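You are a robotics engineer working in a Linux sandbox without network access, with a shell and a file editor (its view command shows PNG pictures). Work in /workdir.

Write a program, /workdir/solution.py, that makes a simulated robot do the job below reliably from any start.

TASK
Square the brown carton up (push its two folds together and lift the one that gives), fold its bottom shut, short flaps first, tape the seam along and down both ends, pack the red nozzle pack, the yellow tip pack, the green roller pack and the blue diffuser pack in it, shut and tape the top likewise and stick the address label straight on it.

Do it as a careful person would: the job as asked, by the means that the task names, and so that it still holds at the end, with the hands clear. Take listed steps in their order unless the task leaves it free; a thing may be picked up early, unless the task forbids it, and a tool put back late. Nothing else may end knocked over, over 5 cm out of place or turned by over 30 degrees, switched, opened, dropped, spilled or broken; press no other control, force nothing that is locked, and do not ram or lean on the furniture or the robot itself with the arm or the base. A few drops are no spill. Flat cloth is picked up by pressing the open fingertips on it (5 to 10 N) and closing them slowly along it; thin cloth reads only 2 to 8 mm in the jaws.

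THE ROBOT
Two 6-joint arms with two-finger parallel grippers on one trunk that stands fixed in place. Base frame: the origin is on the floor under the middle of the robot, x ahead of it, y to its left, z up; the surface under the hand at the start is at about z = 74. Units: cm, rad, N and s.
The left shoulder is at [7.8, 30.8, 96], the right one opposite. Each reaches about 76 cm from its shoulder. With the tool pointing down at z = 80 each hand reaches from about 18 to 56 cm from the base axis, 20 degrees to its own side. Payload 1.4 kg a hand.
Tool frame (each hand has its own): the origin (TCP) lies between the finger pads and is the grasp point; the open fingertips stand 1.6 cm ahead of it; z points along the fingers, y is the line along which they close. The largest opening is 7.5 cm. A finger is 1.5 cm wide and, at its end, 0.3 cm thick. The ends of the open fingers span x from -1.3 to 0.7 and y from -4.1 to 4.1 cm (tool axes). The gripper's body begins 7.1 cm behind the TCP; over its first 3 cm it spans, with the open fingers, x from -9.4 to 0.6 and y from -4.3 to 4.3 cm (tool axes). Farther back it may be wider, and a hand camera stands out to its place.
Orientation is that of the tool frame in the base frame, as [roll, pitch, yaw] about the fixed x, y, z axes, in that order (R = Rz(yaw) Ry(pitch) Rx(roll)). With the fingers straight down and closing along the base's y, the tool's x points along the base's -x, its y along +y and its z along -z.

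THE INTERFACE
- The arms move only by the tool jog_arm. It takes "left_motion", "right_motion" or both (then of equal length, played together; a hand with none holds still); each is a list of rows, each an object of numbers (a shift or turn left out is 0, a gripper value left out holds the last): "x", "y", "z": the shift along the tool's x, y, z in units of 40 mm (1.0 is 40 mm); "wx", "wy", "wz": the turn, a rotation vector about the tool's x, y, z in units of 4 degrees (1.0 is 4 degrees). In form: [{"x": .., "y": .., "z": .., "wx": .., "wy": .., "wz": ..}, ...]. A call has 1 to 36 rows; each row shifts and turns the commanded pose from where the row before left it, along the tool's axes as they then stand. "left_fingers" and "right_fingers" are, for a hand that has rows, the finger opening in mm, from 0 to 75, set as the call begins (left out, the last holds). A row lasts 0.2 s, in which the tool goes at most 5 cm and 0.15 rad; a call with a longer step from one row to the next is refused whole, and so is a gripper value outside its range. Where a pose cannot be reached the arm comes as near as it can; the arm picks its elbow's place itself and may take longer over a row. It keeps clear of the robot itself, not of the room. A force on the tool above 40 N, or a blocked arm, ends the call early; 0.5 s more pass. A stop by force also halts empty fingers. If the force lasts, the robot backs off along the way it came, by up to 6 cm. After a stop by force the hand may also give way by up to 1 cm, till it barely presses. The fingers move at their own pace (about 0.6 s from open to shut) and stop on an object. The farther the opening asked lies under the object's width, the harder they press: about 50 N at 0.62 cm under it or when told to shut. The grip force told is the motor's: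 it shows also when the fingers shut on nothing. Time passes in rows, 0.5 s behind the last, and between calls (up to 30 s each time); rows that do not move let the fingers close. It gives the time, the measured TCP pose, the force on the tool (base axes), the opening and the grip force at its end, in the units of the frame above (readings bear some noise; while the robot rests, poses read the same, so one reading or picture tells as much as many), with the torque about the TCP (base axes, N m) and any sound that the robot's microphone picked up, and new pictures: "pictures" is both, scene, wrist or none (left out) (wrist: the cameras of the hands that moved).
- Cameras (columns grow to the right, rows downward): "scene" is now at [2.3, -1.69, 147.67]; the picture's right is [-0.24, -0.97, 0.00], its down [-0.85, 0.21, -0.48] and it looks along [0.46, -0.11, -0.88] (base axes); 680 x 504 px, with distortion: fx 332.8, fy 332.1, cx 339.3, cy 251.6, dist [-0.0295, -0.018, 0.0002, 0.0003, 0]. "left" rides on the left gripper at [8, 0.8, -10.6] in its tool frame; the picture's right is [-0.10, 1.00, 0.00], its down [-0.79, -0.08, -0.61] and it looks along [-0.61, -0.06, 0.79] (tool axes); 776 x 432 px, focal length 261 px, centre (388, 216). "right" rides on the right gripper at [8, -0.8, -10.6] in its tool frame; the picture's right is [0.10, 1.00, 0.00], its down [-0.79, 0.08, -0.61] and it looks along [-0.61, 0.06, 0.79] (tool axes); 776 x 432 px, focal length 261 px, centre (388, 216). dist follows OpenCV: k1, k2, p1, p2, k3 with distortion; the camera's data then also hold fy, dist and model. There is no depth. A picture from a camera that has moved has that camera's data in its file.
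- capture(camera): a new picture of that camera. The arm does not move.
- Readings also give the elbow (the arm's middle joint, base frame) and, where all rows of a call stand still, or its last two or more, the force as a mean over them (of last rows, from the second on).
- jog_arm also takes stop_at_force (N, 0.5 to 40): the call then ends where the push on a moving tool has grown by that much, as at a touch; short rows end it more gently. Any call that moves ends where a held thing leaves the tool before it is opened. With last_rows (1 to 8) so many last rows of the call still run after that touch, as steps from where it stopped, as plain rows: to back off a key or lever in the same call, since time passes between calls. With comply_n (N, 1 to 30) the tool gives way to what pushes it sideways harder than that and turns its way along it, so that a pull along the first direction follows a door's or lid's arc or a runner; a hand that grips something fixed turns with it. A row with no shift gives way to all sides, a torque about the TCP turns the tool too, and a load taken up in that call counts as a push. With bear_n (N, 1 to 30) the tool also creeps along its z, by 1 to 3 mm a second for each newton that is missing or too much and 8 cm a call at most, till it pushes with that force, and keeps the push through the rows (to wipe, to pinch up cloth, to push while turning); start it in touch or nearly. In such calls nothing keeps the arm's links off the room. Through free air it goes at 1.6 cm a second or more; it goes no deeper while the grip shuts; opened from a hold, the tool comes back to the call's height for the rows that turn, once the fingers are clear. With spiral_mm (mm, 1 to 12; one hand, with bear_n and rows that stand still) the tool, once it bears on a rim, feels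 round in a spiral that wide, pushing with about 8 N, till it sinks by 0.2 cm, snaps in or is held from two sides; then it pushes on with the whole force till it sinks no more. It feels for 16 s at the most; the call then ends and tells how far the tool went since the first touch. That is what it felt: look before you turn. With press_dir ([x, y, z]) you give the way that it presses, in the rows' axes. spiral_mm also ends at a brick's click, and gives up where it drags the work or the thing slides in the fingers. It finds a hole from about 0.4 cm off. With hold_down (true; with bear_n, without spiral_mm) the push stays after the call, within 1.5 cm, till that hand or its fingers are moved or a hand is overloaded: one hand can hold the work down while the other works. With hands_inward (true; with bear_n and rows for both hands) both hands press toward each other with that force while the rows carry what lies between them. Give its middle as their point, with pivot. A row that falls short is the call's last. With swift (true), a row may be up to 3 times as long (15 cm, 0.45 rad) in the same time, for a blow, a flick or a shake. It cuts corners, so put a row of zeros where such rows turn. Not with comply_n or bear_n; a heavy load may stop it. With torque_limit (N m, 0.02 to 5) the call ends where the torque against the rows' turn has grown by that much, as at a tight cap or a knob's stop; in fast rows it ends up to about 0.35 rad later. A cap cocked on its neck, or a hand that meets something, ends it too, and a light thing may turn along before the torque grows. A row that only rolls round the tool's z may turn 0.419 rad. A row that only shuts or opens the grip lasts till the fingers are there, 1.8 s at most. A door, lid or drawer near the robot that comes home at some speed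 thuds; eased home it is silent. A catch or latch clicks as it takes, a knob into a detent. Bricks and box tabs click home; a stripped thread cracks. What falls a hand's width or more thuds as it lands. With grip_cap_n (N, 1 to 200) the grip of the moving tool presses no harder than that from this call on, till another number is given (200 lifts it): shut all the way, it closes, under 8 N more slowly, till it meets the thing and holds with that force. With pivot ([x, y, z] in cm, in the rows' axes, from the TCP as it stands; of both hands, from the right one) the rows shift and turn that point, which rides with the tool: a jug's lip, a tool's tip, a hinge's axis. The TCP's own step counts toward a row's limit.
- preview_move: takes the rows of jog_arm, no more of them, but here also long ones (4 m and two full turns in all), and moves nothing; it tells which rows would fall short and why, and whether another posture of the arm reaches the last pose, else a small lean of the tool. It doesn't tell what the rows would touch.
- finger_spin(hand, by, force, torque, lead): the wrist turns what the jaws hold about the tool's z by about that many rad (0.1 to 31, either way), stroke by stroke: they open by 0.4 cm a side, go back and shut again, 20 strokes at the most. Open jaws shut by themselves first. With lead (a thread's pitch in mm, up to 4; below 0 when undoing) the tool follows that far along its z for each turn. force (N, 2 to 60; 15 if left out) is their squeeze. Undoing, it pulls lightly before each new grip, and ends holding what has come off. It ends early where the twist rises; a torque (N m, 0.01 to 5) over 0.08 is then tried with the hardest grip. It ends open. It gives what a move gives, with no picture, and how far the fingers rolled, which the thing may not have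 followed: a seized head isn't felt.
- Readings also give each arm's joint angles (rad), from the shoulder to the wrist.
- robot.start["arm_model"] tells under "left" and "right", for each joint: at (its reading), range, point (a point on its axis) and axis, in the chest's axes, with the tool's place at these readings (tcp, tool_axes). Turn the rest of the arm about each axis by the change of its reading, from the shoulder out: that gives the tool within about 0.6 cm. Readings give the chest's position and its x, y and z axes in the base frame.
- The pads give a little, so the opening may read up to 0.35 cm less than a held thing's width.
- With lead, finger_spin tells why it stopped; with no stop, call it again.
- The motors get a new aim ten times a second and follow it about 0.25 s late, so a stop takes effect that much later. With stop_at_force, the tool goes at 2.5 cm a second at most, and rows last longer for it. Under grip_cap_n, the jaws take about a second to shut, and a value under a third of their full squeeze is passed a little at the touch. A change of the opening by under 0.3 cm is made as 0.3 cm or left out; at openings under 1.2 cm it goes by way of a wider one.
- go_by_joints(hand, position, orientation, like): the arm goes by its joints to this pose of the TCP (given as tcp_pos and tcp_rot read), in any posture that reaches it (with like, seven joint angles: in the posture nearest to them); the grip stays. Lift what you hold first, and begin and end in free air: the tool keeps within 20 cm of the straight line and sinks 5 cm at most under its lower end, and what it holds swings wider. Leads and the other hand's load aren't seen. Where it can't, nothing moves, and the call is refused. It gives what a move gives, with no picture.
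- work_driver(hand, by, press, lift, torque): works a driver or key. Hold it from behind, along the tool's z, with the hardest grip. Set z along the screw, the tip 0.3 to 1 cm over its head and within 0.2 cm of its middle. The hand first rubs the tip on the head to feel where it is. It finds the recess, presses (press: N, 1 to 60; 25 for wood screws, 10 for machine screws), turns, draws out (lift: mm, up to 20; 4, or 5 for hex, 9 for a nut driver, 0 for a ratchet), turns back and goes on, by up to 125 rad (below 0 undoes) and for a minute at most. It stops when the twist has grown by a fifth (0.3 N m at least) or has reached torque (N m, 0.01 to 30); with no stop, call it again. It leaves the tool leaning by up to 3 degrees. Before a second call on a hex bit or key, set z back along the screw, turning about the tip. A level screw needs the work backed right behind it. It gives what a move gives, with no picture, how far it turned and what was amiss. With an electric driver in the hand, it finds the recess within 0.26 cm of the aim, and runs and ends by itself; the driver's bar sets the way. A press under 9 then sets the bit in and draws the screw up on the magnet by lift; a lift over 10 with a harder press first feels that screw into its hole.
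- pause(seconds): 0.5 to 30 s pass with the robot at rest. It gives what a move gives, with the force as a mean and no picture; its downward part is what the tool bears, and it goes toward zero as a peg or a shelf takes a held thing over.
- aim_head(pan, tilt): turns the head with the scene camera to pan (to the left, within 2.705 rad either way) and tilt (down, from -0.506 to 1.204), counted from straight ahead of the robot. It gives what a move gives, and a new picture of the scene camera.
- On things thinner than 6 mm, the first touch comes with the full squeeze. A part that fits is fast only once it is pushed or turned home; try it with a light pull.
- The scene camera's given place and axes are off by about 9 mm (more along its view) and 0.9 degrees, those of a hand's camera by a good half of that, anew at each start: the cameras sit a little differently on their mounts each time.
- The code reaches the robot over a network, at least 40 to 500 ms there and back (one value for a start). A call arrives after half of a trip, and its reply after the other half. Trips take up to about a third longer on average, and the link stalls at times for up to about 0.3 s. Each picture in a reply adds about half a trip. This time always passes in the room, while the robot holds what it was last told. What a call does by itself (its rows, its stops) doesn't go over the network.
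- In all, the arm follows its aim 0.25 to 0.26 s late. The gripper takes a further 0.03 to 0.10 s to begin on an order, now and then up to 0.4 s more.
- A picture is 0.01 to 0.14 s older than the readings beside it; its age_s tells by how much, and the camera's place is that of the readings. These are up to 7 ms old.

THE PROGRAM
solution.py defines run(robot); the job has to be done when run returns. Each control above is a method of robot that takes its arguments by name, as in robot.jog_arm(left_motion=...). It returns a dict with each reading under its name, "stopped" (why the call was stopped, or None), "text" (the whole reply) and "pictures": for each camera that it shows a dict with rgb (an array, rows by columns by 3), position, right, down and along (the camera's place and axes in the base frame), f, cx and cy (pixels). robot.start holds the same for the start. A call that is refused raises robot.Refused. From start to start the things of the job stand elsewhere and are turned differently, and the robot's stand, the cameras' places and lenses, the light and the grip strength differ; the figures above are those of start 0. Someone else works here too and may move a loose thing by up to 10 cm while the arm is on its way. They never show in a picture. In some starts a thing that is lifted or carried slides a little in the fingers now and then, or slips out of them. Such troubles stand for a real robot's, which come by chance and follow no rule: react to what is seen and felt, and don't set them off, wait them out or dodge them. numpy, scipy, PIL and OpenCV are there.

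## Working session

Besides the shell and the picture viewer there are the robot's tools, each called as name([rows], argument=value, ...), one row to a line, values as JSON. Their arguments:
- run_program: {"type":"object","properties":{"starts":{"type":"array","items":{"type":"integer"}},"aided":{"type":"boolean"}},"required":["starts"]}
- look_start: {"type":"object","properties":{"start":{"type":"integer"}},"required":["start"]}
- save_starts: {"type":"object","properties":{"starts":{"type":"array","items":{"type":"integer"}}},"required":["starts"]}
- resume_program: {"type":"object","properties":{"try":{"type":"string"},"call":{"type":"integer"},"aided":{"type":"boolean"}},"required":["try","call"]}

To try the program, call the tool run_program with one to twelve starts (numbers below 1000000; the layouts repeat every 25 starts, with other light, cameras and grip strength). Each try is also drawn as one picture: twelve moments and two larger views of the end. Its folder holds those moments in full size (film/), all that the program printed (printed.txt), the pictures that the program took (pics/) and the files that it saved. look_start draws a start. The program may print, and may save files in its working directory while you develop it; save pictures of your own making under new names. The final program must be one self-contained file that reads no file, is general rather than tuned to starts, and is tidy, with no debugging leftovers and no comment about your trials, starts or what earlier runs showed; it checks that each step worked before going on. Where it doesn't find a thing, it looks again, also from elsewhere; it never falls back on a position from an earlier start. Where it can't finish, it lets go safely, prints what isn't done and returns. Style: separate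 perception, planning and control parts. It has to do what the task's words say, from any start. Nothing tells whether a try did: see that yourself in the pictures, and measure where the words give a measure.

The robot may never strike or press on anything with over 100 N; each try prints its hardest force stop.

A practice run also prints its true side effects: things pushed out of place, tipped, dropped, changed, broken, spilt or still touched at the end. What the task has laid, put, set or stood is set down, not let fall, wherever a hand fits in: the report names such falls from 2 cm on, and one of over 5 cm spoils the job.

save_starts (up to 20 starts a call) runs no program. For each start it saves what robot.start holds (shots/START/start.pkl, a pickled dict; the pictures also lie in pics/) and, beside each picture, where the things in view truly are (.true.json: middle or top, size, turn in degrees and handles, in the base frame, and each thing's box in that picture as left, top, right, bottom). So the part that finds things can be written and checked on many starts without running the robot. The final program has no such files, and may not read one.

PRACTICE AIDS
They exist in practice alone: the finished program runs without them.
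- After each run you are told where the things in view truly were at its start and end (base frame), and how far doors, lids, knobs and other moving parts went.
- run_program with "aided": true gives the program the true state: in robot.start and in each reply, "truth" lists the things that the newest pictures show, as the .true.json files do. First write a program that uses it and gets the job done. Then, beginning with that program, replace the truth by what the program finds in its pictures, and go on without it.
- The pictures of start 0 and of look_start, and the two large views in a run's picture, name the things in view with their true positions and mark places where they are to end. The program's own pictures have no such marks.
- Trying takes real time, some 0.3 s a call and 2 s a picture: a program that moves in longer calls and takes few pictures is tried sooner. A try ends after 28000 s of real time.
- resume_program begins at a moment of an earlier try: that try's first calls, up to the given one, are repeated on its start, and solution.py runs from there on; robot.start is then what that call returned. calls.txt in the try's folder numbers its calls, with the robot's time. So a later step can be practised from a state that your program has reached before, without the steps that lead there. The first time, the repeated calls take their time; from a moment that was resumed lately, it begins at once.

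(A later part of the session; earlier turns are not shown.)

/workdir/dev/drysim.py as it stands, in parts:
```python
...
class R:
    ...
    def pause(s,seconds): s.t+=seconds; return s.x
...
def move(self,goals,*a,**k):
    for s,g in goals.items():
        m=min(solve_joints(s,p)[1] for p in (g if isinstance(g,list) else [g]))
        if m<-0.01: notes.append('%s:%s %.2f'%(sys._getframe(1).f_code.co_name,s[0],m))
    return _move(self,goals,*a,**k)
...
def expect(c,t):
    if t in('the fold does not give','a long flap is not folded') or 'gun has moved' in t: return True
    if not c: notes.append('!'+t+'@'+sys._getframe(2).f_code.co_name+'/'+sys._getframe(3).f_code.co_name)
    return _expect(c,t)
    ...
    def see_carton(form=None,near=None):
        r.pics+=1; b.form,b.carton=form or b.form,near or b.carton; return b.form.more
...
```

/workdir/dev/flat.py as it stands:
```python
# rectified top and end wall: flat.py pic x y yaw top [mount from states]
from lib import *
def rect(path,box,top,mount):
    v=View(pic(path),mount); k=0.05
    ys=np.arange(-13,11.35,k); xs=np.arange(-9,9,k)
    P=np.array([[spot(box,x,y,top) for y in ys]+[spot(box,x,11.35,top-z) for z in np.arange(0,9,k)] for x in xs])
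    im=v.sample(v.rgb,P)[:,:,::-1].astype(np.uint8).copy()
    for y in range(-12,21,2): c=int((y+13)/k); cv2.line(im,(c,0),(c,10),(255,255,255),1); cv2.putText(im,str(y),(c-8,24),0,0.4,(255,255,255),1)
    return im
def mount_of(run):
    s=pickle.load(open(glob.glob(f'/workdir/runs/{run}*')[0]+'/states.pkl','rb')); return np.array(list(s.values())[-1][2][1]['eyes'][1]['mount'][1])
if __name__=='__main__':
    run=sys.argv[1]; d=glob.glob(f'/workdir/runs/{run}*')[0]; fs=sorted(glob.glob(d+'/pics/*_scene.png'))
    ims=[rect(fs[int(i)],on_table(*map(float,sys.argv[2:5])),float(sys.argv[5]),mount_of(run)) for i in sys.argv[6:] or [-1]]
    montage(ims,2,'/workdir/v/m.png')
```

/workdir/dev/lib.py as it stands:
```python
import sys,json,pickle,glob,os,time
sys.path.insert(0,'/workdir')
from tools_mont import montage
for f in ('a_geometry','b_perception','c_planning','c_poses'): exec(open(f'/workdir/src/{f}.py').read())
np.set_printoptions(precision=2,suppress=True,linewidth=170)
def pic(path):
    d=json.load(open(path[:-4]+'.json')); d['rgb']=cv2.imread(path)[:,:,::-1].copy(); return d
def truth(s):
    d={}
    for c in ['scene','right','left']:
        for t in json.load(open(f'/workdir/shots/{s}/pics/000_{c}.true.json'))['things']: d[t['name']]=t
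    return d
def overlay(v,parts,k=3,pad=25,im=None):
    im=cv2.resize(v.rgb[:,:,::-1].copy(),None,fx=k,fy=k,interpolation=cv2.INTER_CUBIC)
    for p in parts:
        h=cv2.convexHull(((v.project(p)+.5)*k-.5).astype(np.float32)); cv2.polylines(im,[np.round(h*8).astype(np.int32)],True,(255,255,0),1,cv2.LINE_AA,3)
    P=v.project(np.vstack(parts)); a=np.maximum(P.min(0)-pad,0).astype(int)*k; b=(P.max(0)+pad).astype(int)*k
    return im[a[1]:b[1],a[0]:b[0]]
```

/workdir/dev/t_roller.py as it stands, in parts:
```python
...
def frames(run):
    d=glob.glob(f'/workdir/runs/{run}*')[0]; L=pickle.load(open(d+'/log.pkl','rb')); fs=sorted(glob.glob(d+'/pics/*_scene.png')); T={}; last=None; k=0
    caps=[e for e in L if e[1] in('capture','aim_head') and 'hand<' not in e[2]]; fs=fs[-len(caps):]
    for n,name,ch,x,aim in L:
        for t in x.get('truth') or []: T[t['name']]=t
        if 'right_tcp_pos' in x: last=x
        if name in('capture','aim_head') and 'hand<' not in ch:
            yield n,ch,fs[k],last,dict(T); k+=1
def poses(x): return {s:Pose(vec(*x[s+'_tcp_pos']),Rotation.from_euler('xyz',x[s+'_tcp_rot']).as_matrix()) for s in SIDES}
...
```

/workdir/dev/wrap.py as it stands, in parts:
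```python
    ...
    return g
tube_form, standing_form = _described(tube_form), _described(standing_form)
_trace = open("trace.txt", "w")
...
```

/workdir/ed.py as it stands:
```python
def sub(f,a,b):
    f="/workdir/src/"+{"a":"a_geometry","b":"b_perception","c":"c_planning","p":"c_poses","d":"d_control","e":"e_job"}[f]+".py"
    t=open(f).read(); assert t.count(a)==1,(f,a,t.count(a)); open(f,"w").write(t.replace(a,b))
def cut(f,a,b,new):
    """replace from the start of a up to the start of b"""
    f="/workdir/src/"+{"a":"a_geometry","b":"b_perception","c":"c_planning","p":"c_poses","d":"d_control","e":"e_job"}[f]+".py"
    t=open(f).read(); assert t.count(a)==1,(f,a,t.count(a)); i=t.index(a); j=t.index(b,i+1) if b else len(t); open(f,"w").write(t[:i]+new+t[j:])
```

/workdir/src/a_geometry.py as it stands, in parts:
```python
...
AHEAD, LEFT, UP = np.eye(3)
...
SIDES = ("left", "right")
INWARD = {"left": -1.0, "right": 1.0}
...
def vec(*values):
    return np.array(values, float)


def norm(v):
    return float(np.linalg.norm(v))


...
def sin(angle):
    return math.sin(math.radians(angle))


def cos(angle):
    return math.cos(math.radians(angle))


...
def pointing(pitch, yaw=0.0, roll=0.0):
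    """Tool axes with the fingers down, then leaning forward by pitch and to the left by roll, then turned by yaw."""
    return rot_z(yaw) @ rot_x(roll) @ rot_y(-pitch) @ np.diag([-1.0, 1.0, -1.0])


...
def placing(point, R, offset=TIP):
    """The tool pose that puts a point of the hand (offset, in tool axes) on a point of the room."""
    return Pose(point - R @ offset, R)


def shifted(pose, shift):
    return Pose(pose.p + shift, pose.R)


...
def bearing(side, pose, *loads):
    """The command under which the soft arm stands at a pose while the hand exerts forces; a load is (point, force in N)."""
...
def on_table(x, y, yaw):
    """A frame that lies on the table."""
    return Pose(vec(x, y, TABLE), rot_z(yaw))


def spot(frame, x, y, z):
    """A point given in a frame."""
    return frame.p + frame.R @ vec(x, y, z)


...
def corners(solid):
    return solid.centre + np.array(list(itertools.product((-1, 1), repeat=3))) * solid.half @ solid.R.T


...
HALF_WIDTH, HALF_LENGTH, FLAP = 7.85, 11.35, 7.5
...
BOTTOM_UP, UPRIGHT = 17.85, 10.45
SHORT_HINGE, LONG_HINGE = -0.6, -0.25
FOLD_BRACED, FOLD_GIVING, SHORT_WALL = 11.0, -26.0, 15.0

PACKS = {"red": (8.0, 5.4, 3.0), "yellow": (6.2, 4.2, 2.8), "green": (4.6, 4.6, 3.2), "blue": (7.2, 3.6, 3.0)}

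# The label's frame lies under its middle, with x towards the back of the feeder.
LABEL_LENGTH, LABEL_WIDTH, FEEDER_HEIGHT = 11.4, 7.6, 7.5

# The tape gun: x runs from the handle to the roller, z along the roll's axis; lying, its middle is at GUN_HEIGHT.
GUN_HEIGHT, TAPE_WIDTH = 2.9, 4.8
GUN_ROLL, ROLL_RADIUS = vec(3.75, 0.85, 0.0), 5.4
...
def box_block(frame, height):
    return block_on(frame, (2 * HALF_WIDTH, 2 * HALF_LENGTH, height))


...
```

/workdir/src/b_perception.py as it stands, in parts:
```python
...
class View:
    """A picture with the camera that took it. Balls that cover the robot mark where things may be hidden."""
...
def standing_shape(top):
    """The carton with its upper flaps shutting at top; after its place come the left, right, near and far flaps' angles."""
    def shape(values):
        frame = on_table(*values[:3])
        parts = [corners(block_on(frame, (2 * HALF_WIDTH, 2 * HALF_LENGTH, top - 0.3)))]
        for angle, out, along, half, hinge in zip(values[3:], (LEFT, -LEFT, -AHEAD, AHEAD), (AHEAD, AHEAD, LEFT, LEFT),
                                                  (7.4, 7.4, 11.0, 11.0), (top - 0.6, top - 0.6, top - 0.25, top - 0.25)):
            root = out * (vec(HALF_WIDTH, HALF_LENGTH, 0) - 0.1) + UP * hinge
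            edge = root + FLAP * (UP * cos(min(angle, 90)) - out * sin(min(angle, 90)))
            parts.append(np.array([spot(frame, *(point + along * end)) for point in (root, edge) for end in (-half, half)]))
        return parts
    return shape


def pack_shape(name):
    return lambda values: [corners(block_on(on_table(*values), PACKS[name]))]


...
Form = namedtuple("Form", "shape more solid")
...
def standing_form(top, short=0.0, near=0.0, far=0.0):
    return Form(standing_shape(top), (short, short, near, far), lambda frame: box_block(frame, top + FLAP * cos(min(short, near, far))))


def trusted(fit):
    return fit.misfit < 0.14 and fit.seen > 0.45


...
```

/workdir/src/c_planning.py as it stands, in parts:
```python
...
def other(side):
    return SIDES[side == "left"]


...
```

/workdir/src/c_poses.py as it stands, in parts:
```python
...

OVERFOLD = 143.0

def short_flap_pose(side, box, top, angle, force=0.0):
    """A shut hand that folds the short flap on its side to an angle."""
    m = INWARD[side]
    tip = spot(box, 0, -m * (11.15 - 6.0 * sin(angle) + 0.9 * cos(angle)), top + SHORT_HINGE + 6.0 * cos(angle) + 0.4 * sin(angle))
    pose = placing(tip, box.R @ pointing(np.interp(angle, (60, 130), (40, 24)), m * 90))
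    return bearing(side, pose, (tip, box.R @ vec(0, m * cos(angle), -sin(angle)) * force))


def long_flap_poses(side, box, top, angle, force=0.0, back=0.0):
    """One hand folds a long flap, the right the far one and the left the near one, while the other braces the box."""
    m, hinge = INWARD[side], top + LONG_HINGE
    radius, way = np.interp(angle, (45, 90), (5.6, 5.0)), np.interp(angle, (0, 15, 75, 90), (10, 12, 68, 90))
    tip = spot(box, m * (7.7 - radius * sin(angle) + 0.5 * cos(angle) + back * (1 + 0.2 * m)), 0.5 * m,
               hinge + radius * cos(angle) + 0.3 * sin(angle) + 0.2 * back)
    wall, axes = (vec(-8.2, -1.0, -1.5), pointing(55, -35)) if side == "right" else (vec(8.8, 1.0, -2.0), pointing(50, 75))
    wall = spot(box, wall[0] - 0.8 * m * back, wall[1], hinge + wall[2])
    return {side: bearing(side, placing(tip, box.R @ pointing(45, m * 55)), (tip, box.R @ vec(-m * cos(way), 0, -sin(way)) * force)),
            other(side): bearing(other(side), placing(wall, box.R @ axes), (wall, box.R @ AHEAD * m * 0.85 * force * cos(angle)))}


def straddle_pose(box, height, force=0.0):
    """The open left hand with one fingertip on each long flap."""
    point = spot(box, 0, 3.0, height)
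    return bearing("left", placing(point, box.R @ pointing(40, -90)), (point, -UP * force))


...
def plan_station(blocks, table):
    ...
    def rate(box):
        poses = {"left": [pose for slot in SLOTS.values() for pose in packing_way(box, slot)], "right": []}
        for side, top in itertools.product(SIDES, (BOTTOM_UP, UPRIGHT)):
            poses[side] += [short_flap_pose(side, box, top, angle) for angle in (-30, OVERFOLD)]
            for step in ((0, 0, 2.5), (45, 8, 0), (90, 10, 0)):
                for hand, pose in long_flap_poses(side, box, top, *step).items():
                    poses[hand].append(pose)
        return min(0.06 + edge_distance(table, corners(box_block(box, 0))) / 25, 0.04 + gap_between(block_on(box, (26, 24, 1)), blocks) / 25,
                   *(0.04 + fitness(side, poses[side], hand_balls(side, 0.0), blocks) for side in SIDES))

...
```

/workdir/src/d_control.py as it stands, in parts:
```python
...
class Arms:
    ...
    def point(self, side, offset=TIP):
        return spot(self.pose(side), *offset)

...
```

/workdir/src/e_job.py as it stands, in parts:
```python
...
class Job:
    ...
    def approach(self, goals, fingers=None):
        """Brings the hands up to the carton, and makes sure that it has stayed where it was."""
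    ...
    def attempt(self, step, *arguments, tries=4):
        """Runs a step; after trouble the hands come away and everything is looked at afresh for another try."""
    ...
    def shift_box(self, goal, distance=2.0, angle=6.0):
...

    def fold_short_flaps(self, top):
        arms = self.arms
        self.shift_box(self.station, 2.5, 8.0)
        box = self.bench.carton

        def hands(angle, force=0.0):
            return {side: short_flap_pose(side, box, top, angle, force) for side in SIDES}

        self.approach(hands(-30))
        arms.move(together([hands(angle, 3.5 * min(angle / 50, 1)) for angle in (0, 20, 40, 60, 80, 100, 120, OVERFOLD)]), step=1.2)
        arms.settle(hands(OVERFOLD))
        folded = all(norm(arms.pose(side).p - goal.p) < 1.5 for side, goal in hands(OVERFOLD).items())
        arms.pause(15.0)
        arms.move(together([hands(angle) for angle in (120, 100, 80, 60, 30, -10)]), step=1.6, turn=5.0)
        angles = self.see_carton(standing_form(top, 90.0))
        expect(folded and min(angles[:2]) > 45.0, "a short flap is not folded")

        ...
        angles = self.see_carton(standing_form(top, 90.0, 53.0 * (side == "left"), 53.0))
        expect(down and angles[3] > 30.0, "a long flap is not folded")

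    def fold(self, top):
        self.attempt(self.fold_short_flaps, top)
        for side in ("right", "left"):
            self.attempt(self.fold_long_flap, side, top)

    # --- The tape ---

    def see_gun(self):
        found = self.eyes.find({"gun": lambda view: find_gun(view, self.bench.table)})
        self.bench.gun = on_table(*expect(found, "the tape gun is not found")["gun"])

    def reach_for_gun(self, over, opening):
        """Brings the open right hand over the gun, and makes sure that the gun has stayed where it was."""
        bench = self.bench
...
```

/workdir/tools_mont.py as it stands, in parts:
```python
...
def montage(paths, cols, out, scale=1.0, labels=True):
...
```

View /workdir/v/m.png

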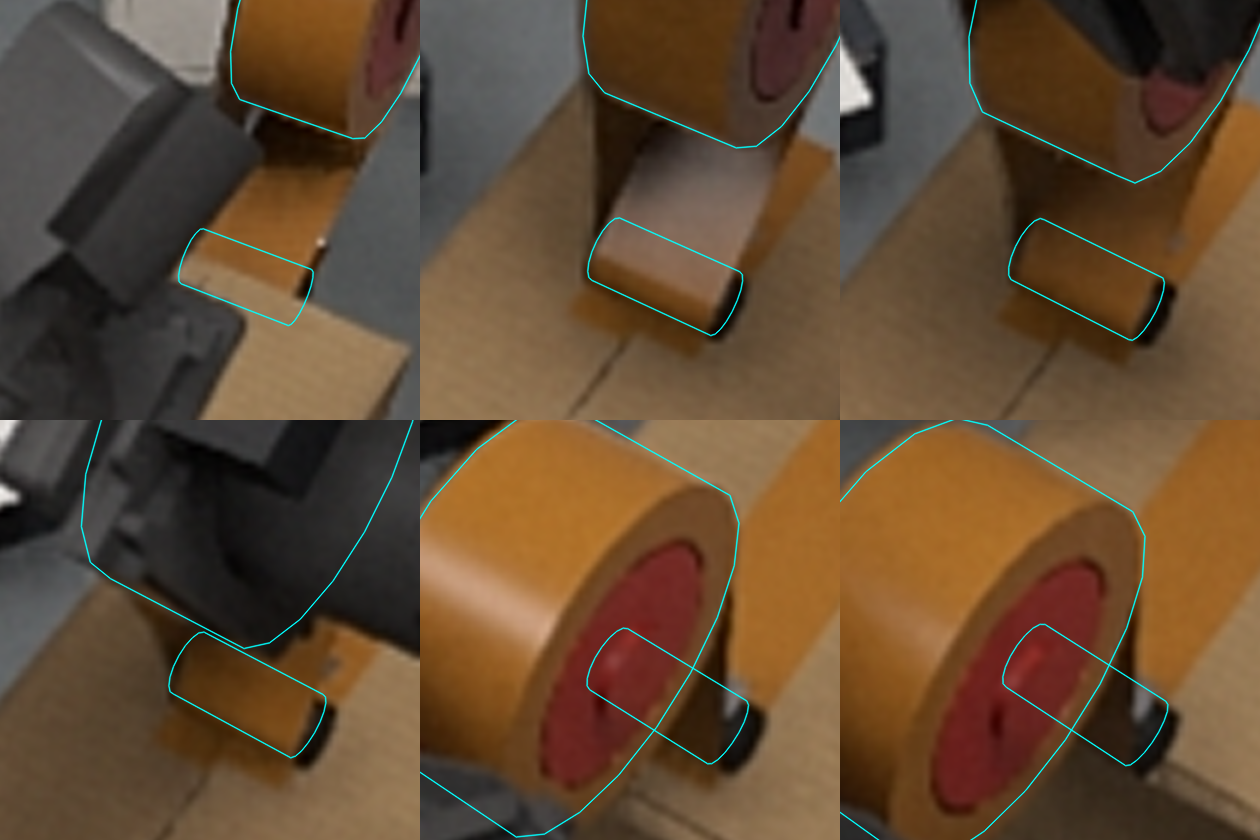

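```bash
cd /workdir; grep XX runs/079*/trace.txt | cut -c1-260; grep -n "STEP 2" -A14 runs/075_start[125]/trace.txt | grep "squeeze_along<roll\|find_carton" | cut -c1-230; head -30 dev/s_pinch.py; head -30 dev/s_clamp.py
```

```text
XX 8.0 {'left': Hold(pitch=60, lean=45), 'right': Hold(pitch=60, lean=55)}
XX [37.7  8.8 82.4] [ 36.2 -14.   82.5] Fy -0 4 (array([39.8, -2.4, 74.2]), -93.0, 0) 90.8 [40.3, 8.9, 81.9] [39.3, -13.5, 81.9]
XX [37.5  8.2 82.7] [ 36.4 -13.5  82.7] Fy -9 10 (array([40. , -2.8, 74.2]), -92.0, 0) 91.0 [40.3, 8.6, 81.9] [39.7, -13.8, 81.9]
XX [37.5  8.2 83.8] [ 36.4 -13.5  84. ] Fy -7 9 (array([39.9, -2.8, 75.4]), -92.0, 1) 91.0 [40.2, 8.6, 82.9] [39.6, -13.8, 83.2]
XX [37.5  8.1 84.5] [ 36.4 -13.4  85. ] Fy -6 9 (array([39.5, -3.4, 75. ]), -94.0, 5) 99.3 [40.3, 8.3, 83.6] [38.9, -13.9, 81.9]
XX [37.7  7.3 86.2] [ 36.3 -12.6  86.5] Fy -4 5 (array([39.4, -6.5, 76.3]), -95.0, 11) 122.6 [40.5, 7.2, 85.4] [38.7, -14.7, 81.4]
XX [37.4  6.8 87.1] [ 35.9 -12.6  87.1] Fy -2 5 (array([38.9, -7.2, 76.8]), -95.0, 14) 127.3 [40.1, 6.5, 86.4] [38.3, -15.1, 81.3]
XX [37.3  6.4 88. ] [ 36.2 -12.3  88.5] Fy -0 4 (array([38.9, -7.4, 77.2]), -95.0, 16) 128.8 [40.1, 6.1, 87.3] [38.2, -15.2, 81.3]
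XX [37.6  5.5 91.5] [ 36.4 -12.1  91.4] Fy 0 2 (array([38.9, -7.1, 74.2]), -95.0, 0) 92.6 [39.9, 4.4, 81.9] [38.0, -17.9, 81.9]
XX 5.0 {'left': Hold(pitch=60, lean=35), 'right': Hold(pitch=65, lean=35)}
runs/075_start1/trace.txt-88-    find_carton  [43.2 -9.2  0.5 90.5] misfit 0.02 seen 0.96
runs/075_start1/trace.txt-89-#62 154 move<squeeze_along<roll_box L[42.8 8.1 93. ] F[-5 6 -1] g0.0 R[42.2 -15.6 93.3] F[-4 -7 -2] g0.0 | th=103
runs/075_start1/trace.txt-90-#63 156 move<squeeze_along<roll_box L[44. 7.5 90.7] F[-6 2 0] g0.0 R[43.8 -13. 91.2] F[-7 -3 0] g0.0 | th=125
runs/075_start1/trace.txt-91-#64 158 move<squeeze_along<roll_box L[44.2 12.3 89.7] F[-3 0 0] g0.0 R[44.3 -18.2 90.2] F[-4 1 -1] g0.0 | th=96
runs/075_start1/trace.txt-93-    find_carton  [ 44.2  -3.2 -20.2  -1.1  19.4  14.9   2.9] misfit 0.03 seen 0.95
runs/075_start1/trace.txt-97-    find_carton  [ 44.3  -3.2 -20.2  -1.9   6.4   0.    3.2] misfit 0.03 seen 0.95
runs/075_start2/trace.txt-68-    find_carton  [ 41.8 -10.4   1.7  90.1] misfit 0.01 seen 0.97
runs/075_start2/trace.txt-69-#51 132 move<squeeze_along<roll_box L[41.8 6.6 93.7] F[-1 7 0] g0.0 R[41. -17.1 93.3] F[-4 -6 0] g0.0 | C=[33.4 -4.7 91.7],-98,t105 | th=99
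runs/075_start2/trace.txt-70-#52 134 move<squeeze_along<roll_box L[43.5 7.3 90.8] F[-4 4 0] g0.0 R[42.5 -15.6 90.8] F[-4 -5 0] g0.0 | C=[33.8 -4.7 89.6],-106,t104 | th=114
runs/075_start2/trace.txt-71-#53 136 move<squeeze_along<roll_box L[43.1 11.1 89.5] F[-1 -1 0] g0.0 R[43.3 -19.4 90. ] F[-7 2 -1] g0.0 | C=[34.2 -2. 86.6],-109,t90 | th=97
runs/075_start2/trace.txt-73-    find_carton  [ 42.   -4.5 -19.   -4.8   0.1  22.3   2.7] misfit 0.03 seen 0.95
runs/075_start5/trace.txt-69-    find_carton  [39.5 -2.7 -3.2 93.4] misfit 0.02 seen 0.97
runs/075_start5/trace.txt-70-#52 131 move<squeeze_along<roll_box L[39.8 6. 94.7] F[-4 -1 -1] g0.0 R[39.5 -14.3 94.5] F[-5 2 0] g0.0 | C=[39.2 -6.5 74.2],-94,t0
runs/075_start5/trace.txt-71-#53 133 move<squeeze_along<roll_box L[43. 5.5 91.2] F[-3 0 0] g0.0 R[43. -14.3 91.1] F[-4 1 0] g0.0
runs/075_start5/trace.txt-72-#54 135 move<squeeze_along<roll_box L[43.4 11.2 89.8] F[5 0 1] g0.0 R[42.9 -19.4 90.5] F[-4 1 2] g0.0 | th=72
runs/075_start5/trace.txt-74-    find_carton  [35.  -8.7 -5.9  3.7  1.5 13.7 -1.2] misfit 0.03 seen 0.95
runs/075_start5/trace.txt-79-    find_carton  [34.3 -8.6 -2.5  8.3  3.6 -7.2 -6.8] misfit 0.05 seen 0.96


PINCH = vec(-10.7, 11.15, 1.5)


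def tube_at(edge, yaw, turn):
    """Pose of the tube that rests on its far lower edge, turned up by so much."""
    R = rot_z(yaw) @ rot_y(turn)
    return Pose(edge - R @ vec(12.55, 0, -7.85), R)


def pinch(side, tube, pitch, back=0.0):
    R = tube.R @ pointing(pitch - 7 * back)
    return Pose(tube.p + tube.R @ (PINCH * vec(1, -INWARD[side], 1) + vec(-0.9, 0, 0.5) * back), R)


def carton_line(r, tag):
    c = r.T['brown carton']
    print(r.n, tag, c['centre'], c['yaw'], c['tilt'], 'th', r.T['left wall']['now'], ' '.join('%s=%.0f' % (k[0] + k.split()[1][0].upper(), r.T[k]['now']) for k in sorted(r.T) if 'flap' in k and abs(r.T[k]['now']) > 1.5),
          *[(r.pose(s).p.round(1), r.opening(s), r.force(s).round(0)) for s in SIDES] if 0 else [x for s in SIDES for x in (r.pose(s).p.round(1), r.opening(s), r.force(s).round(0))])


def pinch_roll(r, C, yaw, E, eyaw):
    start = Pose(C, rot_z(yaw))
    def way(t, turn):
        tube = tube_at(vec(0, 0, TABLE), yaw + (eyaw - yaw) * t, turn)
        a = start.p + start.R @ (PINCH * (1, 0, 1))
        last = tube_at(E - rot_z(eyaw) @ vec(7.85, 0, 0), eyaw, end)
        b = last.p + last.R @ (PINCH * (1, 0, 1))
        here = tube.p + tube.R @ (PINCH * (1, 0, 1))


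Hold = namedtuple("Hold", "pitch lean")


def squeeze_pose(side, frame, hold, gap=0.0, force=0.0, load=0.0):
    forward, inward = rot_y(-hold.pitch), INWARD[side] * LEFT
    R = tool_axes(forward @ -UP * cos(hold.lean) + inward * sin(hold.lean), forward @ -AHEAD)
    point = frame.p - frame.R @ inward * (11.35 + gap)
    pose = placing(point, frame.R @ R, vec(0.0, 0.3 * INWARD[side], 1.6))
    return bearing(side, pose, point, frame.R @ inward * force + UP * load) if force else pose


def plan_holds(frames, solid, blocks, F, opening):
    holds = {}
    for s in SIDES:
        best = []; hand = hand_balls(s, opening)
        for lean in (24, 30, 40, 50, 60):
            for pitch in range(-30, 100, 10):
                h = Hold(pitch, lean)
                poses = [squeeze_pose(s, f, h, 0, F) for f in frames] + [squeeze_pose(s, f, h, 3) for f in (frames[0], frames[-1])]
                m = reach_margin(s, *poses)
                if m < -0.3: continue
                balls = arm_balls(s, squeeze_pose(s, frames[0], h), hand)
                room = min([clearance(balls[balls[:, 3] > 0], solid) + 1] + [clearance(arm_balls(s, p, hand), blocks + [TABLE_BLOCK]) for p in poses])
                best.append((round(min(m, 0.2, (room - 1.0) / 10), 3) - 0.0005 * abs(lean - 40) - 0.0001 * abs(pitch - 30), round(m, 2), round(float(room), 1), h))
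        holds[s] = max(best)[-1]
        print(s, max(best))
    return holds
```

```bash
cd /workdir; cat ed.py; cp -r src src_bak1; python3 - <<'E'
from ed import sub,cut
cut('p','OVERFOLD = 143.0','def straddle_pose','''# A flap: the hand that folds it, its outward direction in the box's frame, how far out and how far above the box's top
# its hinge lies, how stiff it is, the angle to which it is folded and the seconds for which it is held there.
Flap = namedtuple("Flap", "name side out half rise stiffness end seconds")
FLAPS = (Flap("left", "left", LEFT, 11.15, SHORT_HINGE, 0.68, 141.0, 14.0), Flap("right", "right", -LEFT, 11.15, SHORT_HINGE, 0.68, 141.0, 14.0),
         Flap("far", "right", AHEAD, 7.7, LONG_HINGE, 1.0, 90.0, 6.0), Flap("near", "left", -AHEAD, 7.7, LONG_HINGE, 1.0, 90.0, 6.0))


def flap_contacts(flap, top, angle, back=0.0):
    """In the box's frame: the point, tool axes and force of the fingertip that folds a flap and of the one that braces the box."""
    m, hinge = INWARD[flap.side], top + flap.rise
    if flap.end > 90:
        radius, lateral = np.interp(angle, (0, 45, 100), (5.6, 5.0, 5.4)), np.zeros(3)
        folding, bracing = pointing(np.interp(angle, (60, 130), (40, 24)), m * 90), pointing(40, -m * 90)
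    else:
        radius, lateral = np.interp(angle, (0, 30, 60), (5.6, 5.0, 4.4)), LEFT * 0.5 * m
        folding, bracing = pointing(45, m * 55), pointing(55, -35) if flap.side == "right" else pointing(50, 75)
    force = flap.stiffness * np.interp(angle, (0, 15, 30, 45), (16, 26, 33, 36)) / radius
    way = np.interp(angle, (0, 15, 75, 90, 150), (10, 18, 72, 90, 150))
    tip = flap.out * (flap.half - radius * sin(angle) + 0.7 * cos(angle) + back) + UP * (hinge + radius * cos(angle) + 0.4 * sin(angle))
    wall = -flap.out * (flap.half + 0.8 + back) + UP * (hinge - 1.8)
    return {flap.side: (tip + lateral, folding, -force * (flap.out * cos(way) + UP * sin(way))),
            other(flap.side): (wall - lateral, bracing, force * flap.out * max(cos(way), 0.0))}


def contact_pose(side, box, point, axes, force, effort=1.0):
    return bearing(side, placing(spot(box, *point), box.R @ axes), (spot(box, *point), box.R @ force * effort))


def flap_poses(box, flap, top, angle, back=0.0, effort=0.0):
    return {side: contact_pose(side, box, *contact, effort) for side, contact in flap_contacts(flap, top, angle, back).items()}


''')
sub('p','''        for side, top in itertools.product(SIDES, (BOTTOM_UP, UPRIGHT)):
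            poses[side] += [short_flap_pose(side, box, top, angle) for angle in (-30, OVERFOLD)]
            for step in ((0, 0, 2.5), (45, 8, 0), (90, 10, 0)):
                for hand, pose in long_flap_poses(side, box, top, *step).items():
                    poses[hand].append(pose)
''','''        for flap, top in itertools.product(FLAPS, (BOTTOM_UP, UPRIGHT)):
            for step in ((0, 2.5, 0), (45, 0, 1), (flap.end, 0, 1)):
                for side, pose in flap_poses(box, flap, top, *step).items():
                    poses[side].append(pose)
''')
cut('e','    def fold_short_flaps(self, top):','    # --- The tape ---','''    def fold_flap(self, flap, top):
        """Leads a fingertip along a flap's arc, while the other hand braces the box and feels how far it gives way."""
        arms, bench, side = self.arms, self.bench, flap.side
        self.shift_box(self.station, 3.0, 10.0)
        box = bench.carton

        def felt(hand):
            return box.R.T @ (arms.point(hand) - box.p)

        self.approach(flap_poses(box, flap, top, 0, 2.5))
        arms.move(flap_poses(box, flap, top, 0, effort=1.0), step=0.8)
        braced, drift, given = felt(other(side)), np.zeros(3), np.zeros(3)
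        for angle in [*range(15, int(flap.end) - 8, 15), flap.end, flap.end]:
            contacts = flap_contacts(flap, top, angle)
            (tip, axes, force), (wall, brace_axes, brace) = contacts[side], contacts[other(side)]
            flat = angle == flap.end == 90
            arms.move({side: contact_pose(side, box, tip + given + drift, axes, force, 1.0 + 0.4 * flat),
                       other(side): contact_pose(other(side), box, wall + flap.out * ((braced - wall) @ flap.out), brace_axes, brace)}, step=0.8)
            given = flap.out * ((felt(other(side)) - braced) @ flap.out) if angle < 75 else given
            lag = tip + given - felt(side)
            drift = np.clip(drift + 0.7 * lag * vec(1, 1, 1 - flat), -3.0, 3.0)
        folded = norm(lag[:2]) < 1.8 and -1.9 < lag[2] < 1.3
        arms.pause(flap.seconds if folded else 0.5)
        steps = [(angle, 0.0) for angle in np.arange(flap.end - 18, 30, -20)] + [(20, 2.5)]
        back = [flap_poses(shifted(box, box.R @ given), flap, top, *step) for step in steps]
        arms.move({side: [poses[side] for poses in back], other(side): back[-1][other(side)]}, step=1.6, turn=5.0)
        self.see_carton(standing_form(top, *[min(one.end, 90.0) * (1.0 if one.end > 90 else 0.6) * (k < number + folded)
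                                             for number in [[one.name for one in FLAPS].index(flap.name)] for k, one in enumerate(FLAPS)]))
        expect(folded, f"the {flap.name} flap is not folded")

    def fold(self, top):
        for flap in FLAPS:
            self.attempt(self.fold_flap, flap, top)

''')
E
grep -n "standing_form\|standing_shape" src/*.py dev/drysim.py; cat dev/drysim.py
```

```text
def sub(f,a,b):
    f="/workdir/src/"+{"a":"a_geometry","b":"b_perception","c":"c_planning","p":"c_poses","d":"d_control","e":"e_job"}[f]+".py"
    t=open(f).read(); assert t.count(a)==1,(f,a,t.count(a)); open(f,"w").write(t.replace(a,b))
def cut(f,a,b,new):
    """replace from the start of a up to the start of b"""
    f="/workdir/src/"+{"a":"a_geometry","b":"b_perception","c":"c_planning","p":"c_poses","d":"d_control","e":"e_job"}[f]+".py"
    t=open(f).read(); assert t.count(a)==1,(f,a,t.count(a)); i=t.index(a); j=t.index(b,i+1) if b else len(t); open(f,"w").write(t[:i]+new+t[j:])
src/b_perception.py:215:def standing_shape(top):
src/b_perception.py:330:def standing_form(top, short=0.0, near=0.0, far=0.0):
src/b_perception.py:331:    return Form(standing_shape(top), (short, short, near, far), lambda frame: box_block(frame, top + FLAP * cos(min(short, near, far))))
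src/e_job.py:360:        self.see_carton(standing_form(top, *[min(one.end, 90.0) * (1.0 if one.end > 90 else 0.6) * (k < number + folded)
src/e_job.py:461:        self.bench.form = standing_form(top, 90.0, 90.0, 90.0)
src/e_job.py:578:        attempt, bottom_up, upright = self.attempt, standing_form(BOTTOM_UP), standing_form(UPRIGHT)
# kinematic stand-in: follows the rows, things are where the job expects them
from layouts import *
for f in ('d_control','e_job'): exec(open(f'/workdir/src/{f}.py').read(),globals())
import lib
for k,v in list(globals().items()): setattr(lib,k,v)
class R:
    class Refused(Exception): pass
    def __init__(s,n): s.start=pickle.load(open(f'/workdir/shots/{n}/start.pkl','rb')); s.x=dict(s.start); s.t=0; s.calls=0; s.pics=0
    def jog_arm(s,**k):
        s.x=dict(s.x,stopped=None,text='',heard='snap'); s.calls+=1; s.t+=0.75+0.2*max(len(k.get(h+'_motion',[])) for h in SIDES)
        for h in SIDES:
            p=np.array(s.x[h+'_tcp_pos'],float); Q=Rotation.from_euler('xyz',s.x[h+'_tcp_rot'])
            for r in k.get(h+'_motion',[]):
                assert 4*norm([r[a] for a in 'xyz'])<=5 and np.radians(4*norm([r['w'+a] for a in 'xyz']))<=0.15
                p=p+Q.apply([4*r[a] for a in 'xyz']); Q=Q*Rotation.from_rotvec(np.radians([4*r['w'+a] for a in 'xyz']))
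            s.x[h+'_tcp_pos']=p.tolist(); s.x[h+'_tcp_rot']=Q.as_euler('xyz').tolist()
            if h+'_fingers' in k:
                g=k[h+'_fingers']/10
                if g==0 and 'grip_cap_n' in k:
                    f=sys._getframe()
                    while f and f.f_code.co_name not in('take_pack','take_gun','tow_gun'): f=f.f_back
                    if f: g=PACKS[f.f_locals['name']][1] if f.f_code.co_name=='take_pack' else 2.6
                s.x[h+'_finger_gap']=g
        return s.x
    def pause(s,seconds): s.t+=seconds; return s.x
notes=[]
_move=Arms.move
def move(self,goals,*a,**k):
    for s,g in goals.items():
        m=min(solve_joints(s,p)[1] for p in (g if isinstance(g,list) else [g]))
        if m<-0.01: notes.append('%s:%s %.2f'%(sys._getframe(1).f_code.co_name,s[0],m))
    return _move(self,goals,*a,**k)
Arms.move=move
_expect=expect
def expect(c,t):
    if t in('the fold does not give','a long flap is not folded') or 'gun has moved' in t: return True
    if not c: notes.append('!'+t+'@'+sys._getframe(2).f_code.co_name+'/'+sys._getframe(3).f_code.co_name)
    return _expect(c,t)
Roller.correct=lambda s,o:None
_go=Roller.go
def go(s,a,h,l,f=(0,0),learn=None):
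    _go(s,a,h,l,f,(0,0,0)); s.at=vec(0,a+(1 if a==-WALL and h>s.top+1.2 else 0),h-(1.5 if a>13 else 0))
Roller.at=vec(0,0,0); Roller.go=go; Roller.place=lambda s:s.at
_tape=Job.tape
def tape(s,top): Roller.top=top; return _tape(s,top)
Job.tape=tape
def sim(n):
    L=layout(n); r=R(n); job=Job(r); b=job.bench; notes.clear(); g=globals()
    def look():
        job.park(); b.table=L['table']; b.leaflet=[L['leaflet']]; b.label=L['label']; job.gun_home=b.gun=L['gun']; b.carton=L['carton']; b.packs=dict(L['packs'])
    def see_carton(form=None,near=None):
        r.pics+=1; b.form,b.carton=form or b.form,near or b.carton; return b.form.more
    def count(*a): r.pics+=1
    job.look_round=look; job.see_carton=see_carton; job.see_things=job.see_gun=count; job.see_pack_below=lambda side,name:count() or b.packs[name]
    class V:
        def evidence(*a): pass
    job.eyes.scene=lambda: count() or V()
    g['find_roller']=lambda *a:Fit(np.zeros(4),0,1); g['taped_share']=lambda *a:(1,5); g['find_label']=lambda *a:Fit(None,1,0); g['fit_outline']=lambda v,e,s,gs,*a:Fit(gs[0],0,1)
    g['find_stuck_label']=lambda v,box:Fit((0,0,yaw_of(box.R)),0,1)
    for m in ('put_pack','pull_pack','drag','tow_gun','squeeze_along'):
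        def w(*a,m=m,f=getattr(job,m)):
            notes.append({'put_pack':lambda:job.held[0][0].upper()+job.held[1][0]+show(a[0]),'pull_pack':lambda:'pull-'+a[0],'drag':lambda:'drag'+show(a[0][-1]),'tow_gun':lambda:'tow'+show(a[0][0])+show(a[0][-1])+str(tuple(a[1])).replace(' ',''),'squeeze_along':lambda:('roll' if len(a[0])>6 else 'shift'+show(a[0][-1]))}[m]()); return f(*a)
        setattr(job,m,w)
    t=time.time(); res='OK'
    job.attempt=lambda step,*a,tries=0: step(*a)
    for name,step in job.steps():
        try: step()
        except Trouble as e: res='FAIL '+name; break
    print(n,res,'%.0fs %d calls %d pics cpu %.0f'%(r.t,r.calls,r.pics,time.time()-t),' '.join(notes),flush=True)
for n in (range(25) if len(sys.argv)<2 else map(int,sys.argv[1:])): sim(n)
```

```bash
cd /workdir; python3 - <<'E'
from ed import sub,cut
cut('p','# A flap: the hand','def flap_contacts','')
sub('a','''SHORT_HINGE, LONG_HINGE = -0.6, -0.25
FOLD_BRACED, FOLD_GIVING, SHORT_WALL = 11.0, -26.0, 15.0
''','''FOLD_BRACED, FOLD_GIVING, SHORT_WALL = 11.0, -26.0, 15.0

# The upper flaps of the standing box, in the order of folding: the hand that folds it, its outward direction, how far
# out and how far above the box's top its hinge lies, its half length, and the angle to which it springs back.
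Flap = namedtuple("Flap", "name side out half rise reach rest")
FLAPS = (Flap("left", "left", LEFT, 11.15, -0.6, 7.4, 90.0), Flap("right", "right", -LEFT, 11.15, -0.6, 7.4, 90.0),
         Flap("far", "right", AHEAD, 7.7, -0.25, 11.0, 53.0), Flap("near", "left", -AHEAD, 7.7, -0.25, 11.0, 53.0))
SHORT_FLAPS = FLAPS[:2]
''')
sub('a','''Flap = namedtuple("Flap", "name side out half rise reach rest")
FLAPS = (Flap("left", "left", LEFT, 11.15, -0.6, 7.4, 90.0), Flap("right", "right", -LEFT, 11.15, -0.6, 7.4, 90.0),
         Flap("far", "right", AHEAD, 7.7, -0.25, 11.0, 53.0), Flap("near", "left", -AHEAD, 7.7, -0.25, 11.0, 53.0))
SHORT_FLAPS = FLAPS[:2]
''','''Flap = namedtuple("Flap", "name side out half rise reach end rest")
FLAPS = (Flap("left", "left", LEFT, 11.15, -0.6, 7.4, 141.0, 90.0), Flap("right", "right", -LEFT, 11.15, -0.6, 7.4, 141.0, 90.0),
         Flap("far", "right", AHEAD, 7.7, -0.25, 11.0, 90.0, 53.0), Flap("near", "left", -AHEAD, 7.7, -0.25, 11.0, 90.0, 53.0))
''')
sub('a','its half length, and the angle to which it springs back.','its half length, how far it is folded and where it then rests.')
cut('b','''    """The carton with its upper flaps shutting at top; after''','def pack_shape','''    """The carton with its upper flaps shutting at top; after its place come these flaps' angles."""
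    def shape(values):
        frame = on_table(*values[:3])
        parts = [corners(box_block(frame, top - 0.3))]
        for flap, angle in zip(FLAPS, np.minimum(values[3:], 90)):
            root = flap.out * flap.half + UP * (top + flap.rise)
            edge = root + FLAP * (UP * cos(angle) - flap.out * sin(angle))
            parts.append(np.array([spot(frame, *(point + np.cross(UP, flap.out) * end)) for point in (root, edge) for end in (-flap.reach, flap.reach)]))
        return parts
    return shape


''')
cut('b','def standing_form','def trusted','''def standing_form(top, folded=0):
    """The standing box with so many of its upper flaps folded."""
    angles = tuple(flap.rest * (number < folded) for number, flap in enumerate(FLAPS))
    return Form(standing_shape(top), angles, lambda frame: box_block(frame, top + FLAP * cos(min(angles))))


def shut_form(top):
    return Form(standing_shape(top), (), lambda frame: box_block(frame, top))


''')
sub('b','parts = [corners(box_block(frame, top - 0.3))]','parts = [corners(box_block(frame, top - 0.3 * (len(values) > 3)))]')
sub('p','force = flap.stiffness * np.interp','force = flap.reach / 11.0 * np.interp')
sub('e','''        self.see_carton(standing_form(top, *[min(one.end, 90.0) * (1.0 if one.end > 90 else 0.6) * (k < number + folded)
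                                             for number in [[one.name for one in FLAPS].index(flap.name)] for k, one in enumerate(FLAPS)]))
''','''        self.see_carton(standing_form(top, number + folded))
''')
sub('e','''    def fold_flap(self, flap, top):''','''    def fold_flap(self, number, top):''')
sub('e','''        arms, bench, side = self.arms, self.bench, flap.side
        self.shift_box(self.station, 3.0, 10.0)
        box = bench.carton
''','''        self.shift_box(self.station, 3.0, 10.0)
        arms, box, flap = self.arms, self.bench.carton, FLAPS[number]
        side = flap.side
''')
sub('e','arms.pause(flap.seconds if folded else 0.5)','arms.pause((6.0 if flat else 14.0) if folded else 0.5)')
sub('e','''        for flap in FLAPS:
            self.attempt(self.fold_flap, flap, top)''','''        for number in range(len(FLAPS)):
            self.attempt(self.fold_flap, number, top)''')
sub('e','self.bench.form = standing_form(top, 90.0, 90.0, 90.0)','self.bench.form = shut_form(top)')
sub('e','top + LONG_HINGE','top + FLAPS[-1].rise')
E
sed -i 's/tube_form, standing_form = _described(tube_form), _described(standing_form)/tube_form, standing_form, shut_form = _described(tube_form), _described(standing_form), _described(shut_form)/' dev/wrap.py; grep -n "HINGE" src/*.py
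```

```text
(no output)
```

```bash
cd /workdir/dev; cat > t_face.py <<'E'
from t_roller import *
ims=[]
for run,ns in (('080_start3',(188,194,200)),('075_start3',(57,63,72,99)),('075_start1',(61,65)),('075_start2',(50,54)),('075_start5',(49,55))):
    m=mount_of(run)
    for n,ch,f,x,T in frames(run):
        if n in ns:
            v=View(pic(f),m); im=cv2.resize(v.rgb[150:340,250:450,::-1].copy(),None,fx=1.4,fy=1.4,interpolation=cv2.INTER_CUBIC); cv2.putText(im,run[:3]+run[9:]+' '+str(n),(4,14),0,0.45,(0,255,255),1); ims.append(im); print(run,n,f[-14:])
montage(ims,5,'/workdir/v/m.png')
E
python3 t_face.py
```

```text
080_start3 188 /228_scene.png
080_start3 194 /234_scene.png
080_start3 200 /240_scene.png
075_start3 57 /073_scene.png
075_start3 63 /080_scene.png
075_start3 72 /090_scene.png
075_start3 99 /120_scene.png
075_start1 61 /076_scene.png
075_start1 65 /081_scene.png
075_start2 50 /062_scene.png
075_start2 54 /067_scene.png
075_start5 49 /061_scene.png
075_start5 55 /068_scene.png
```

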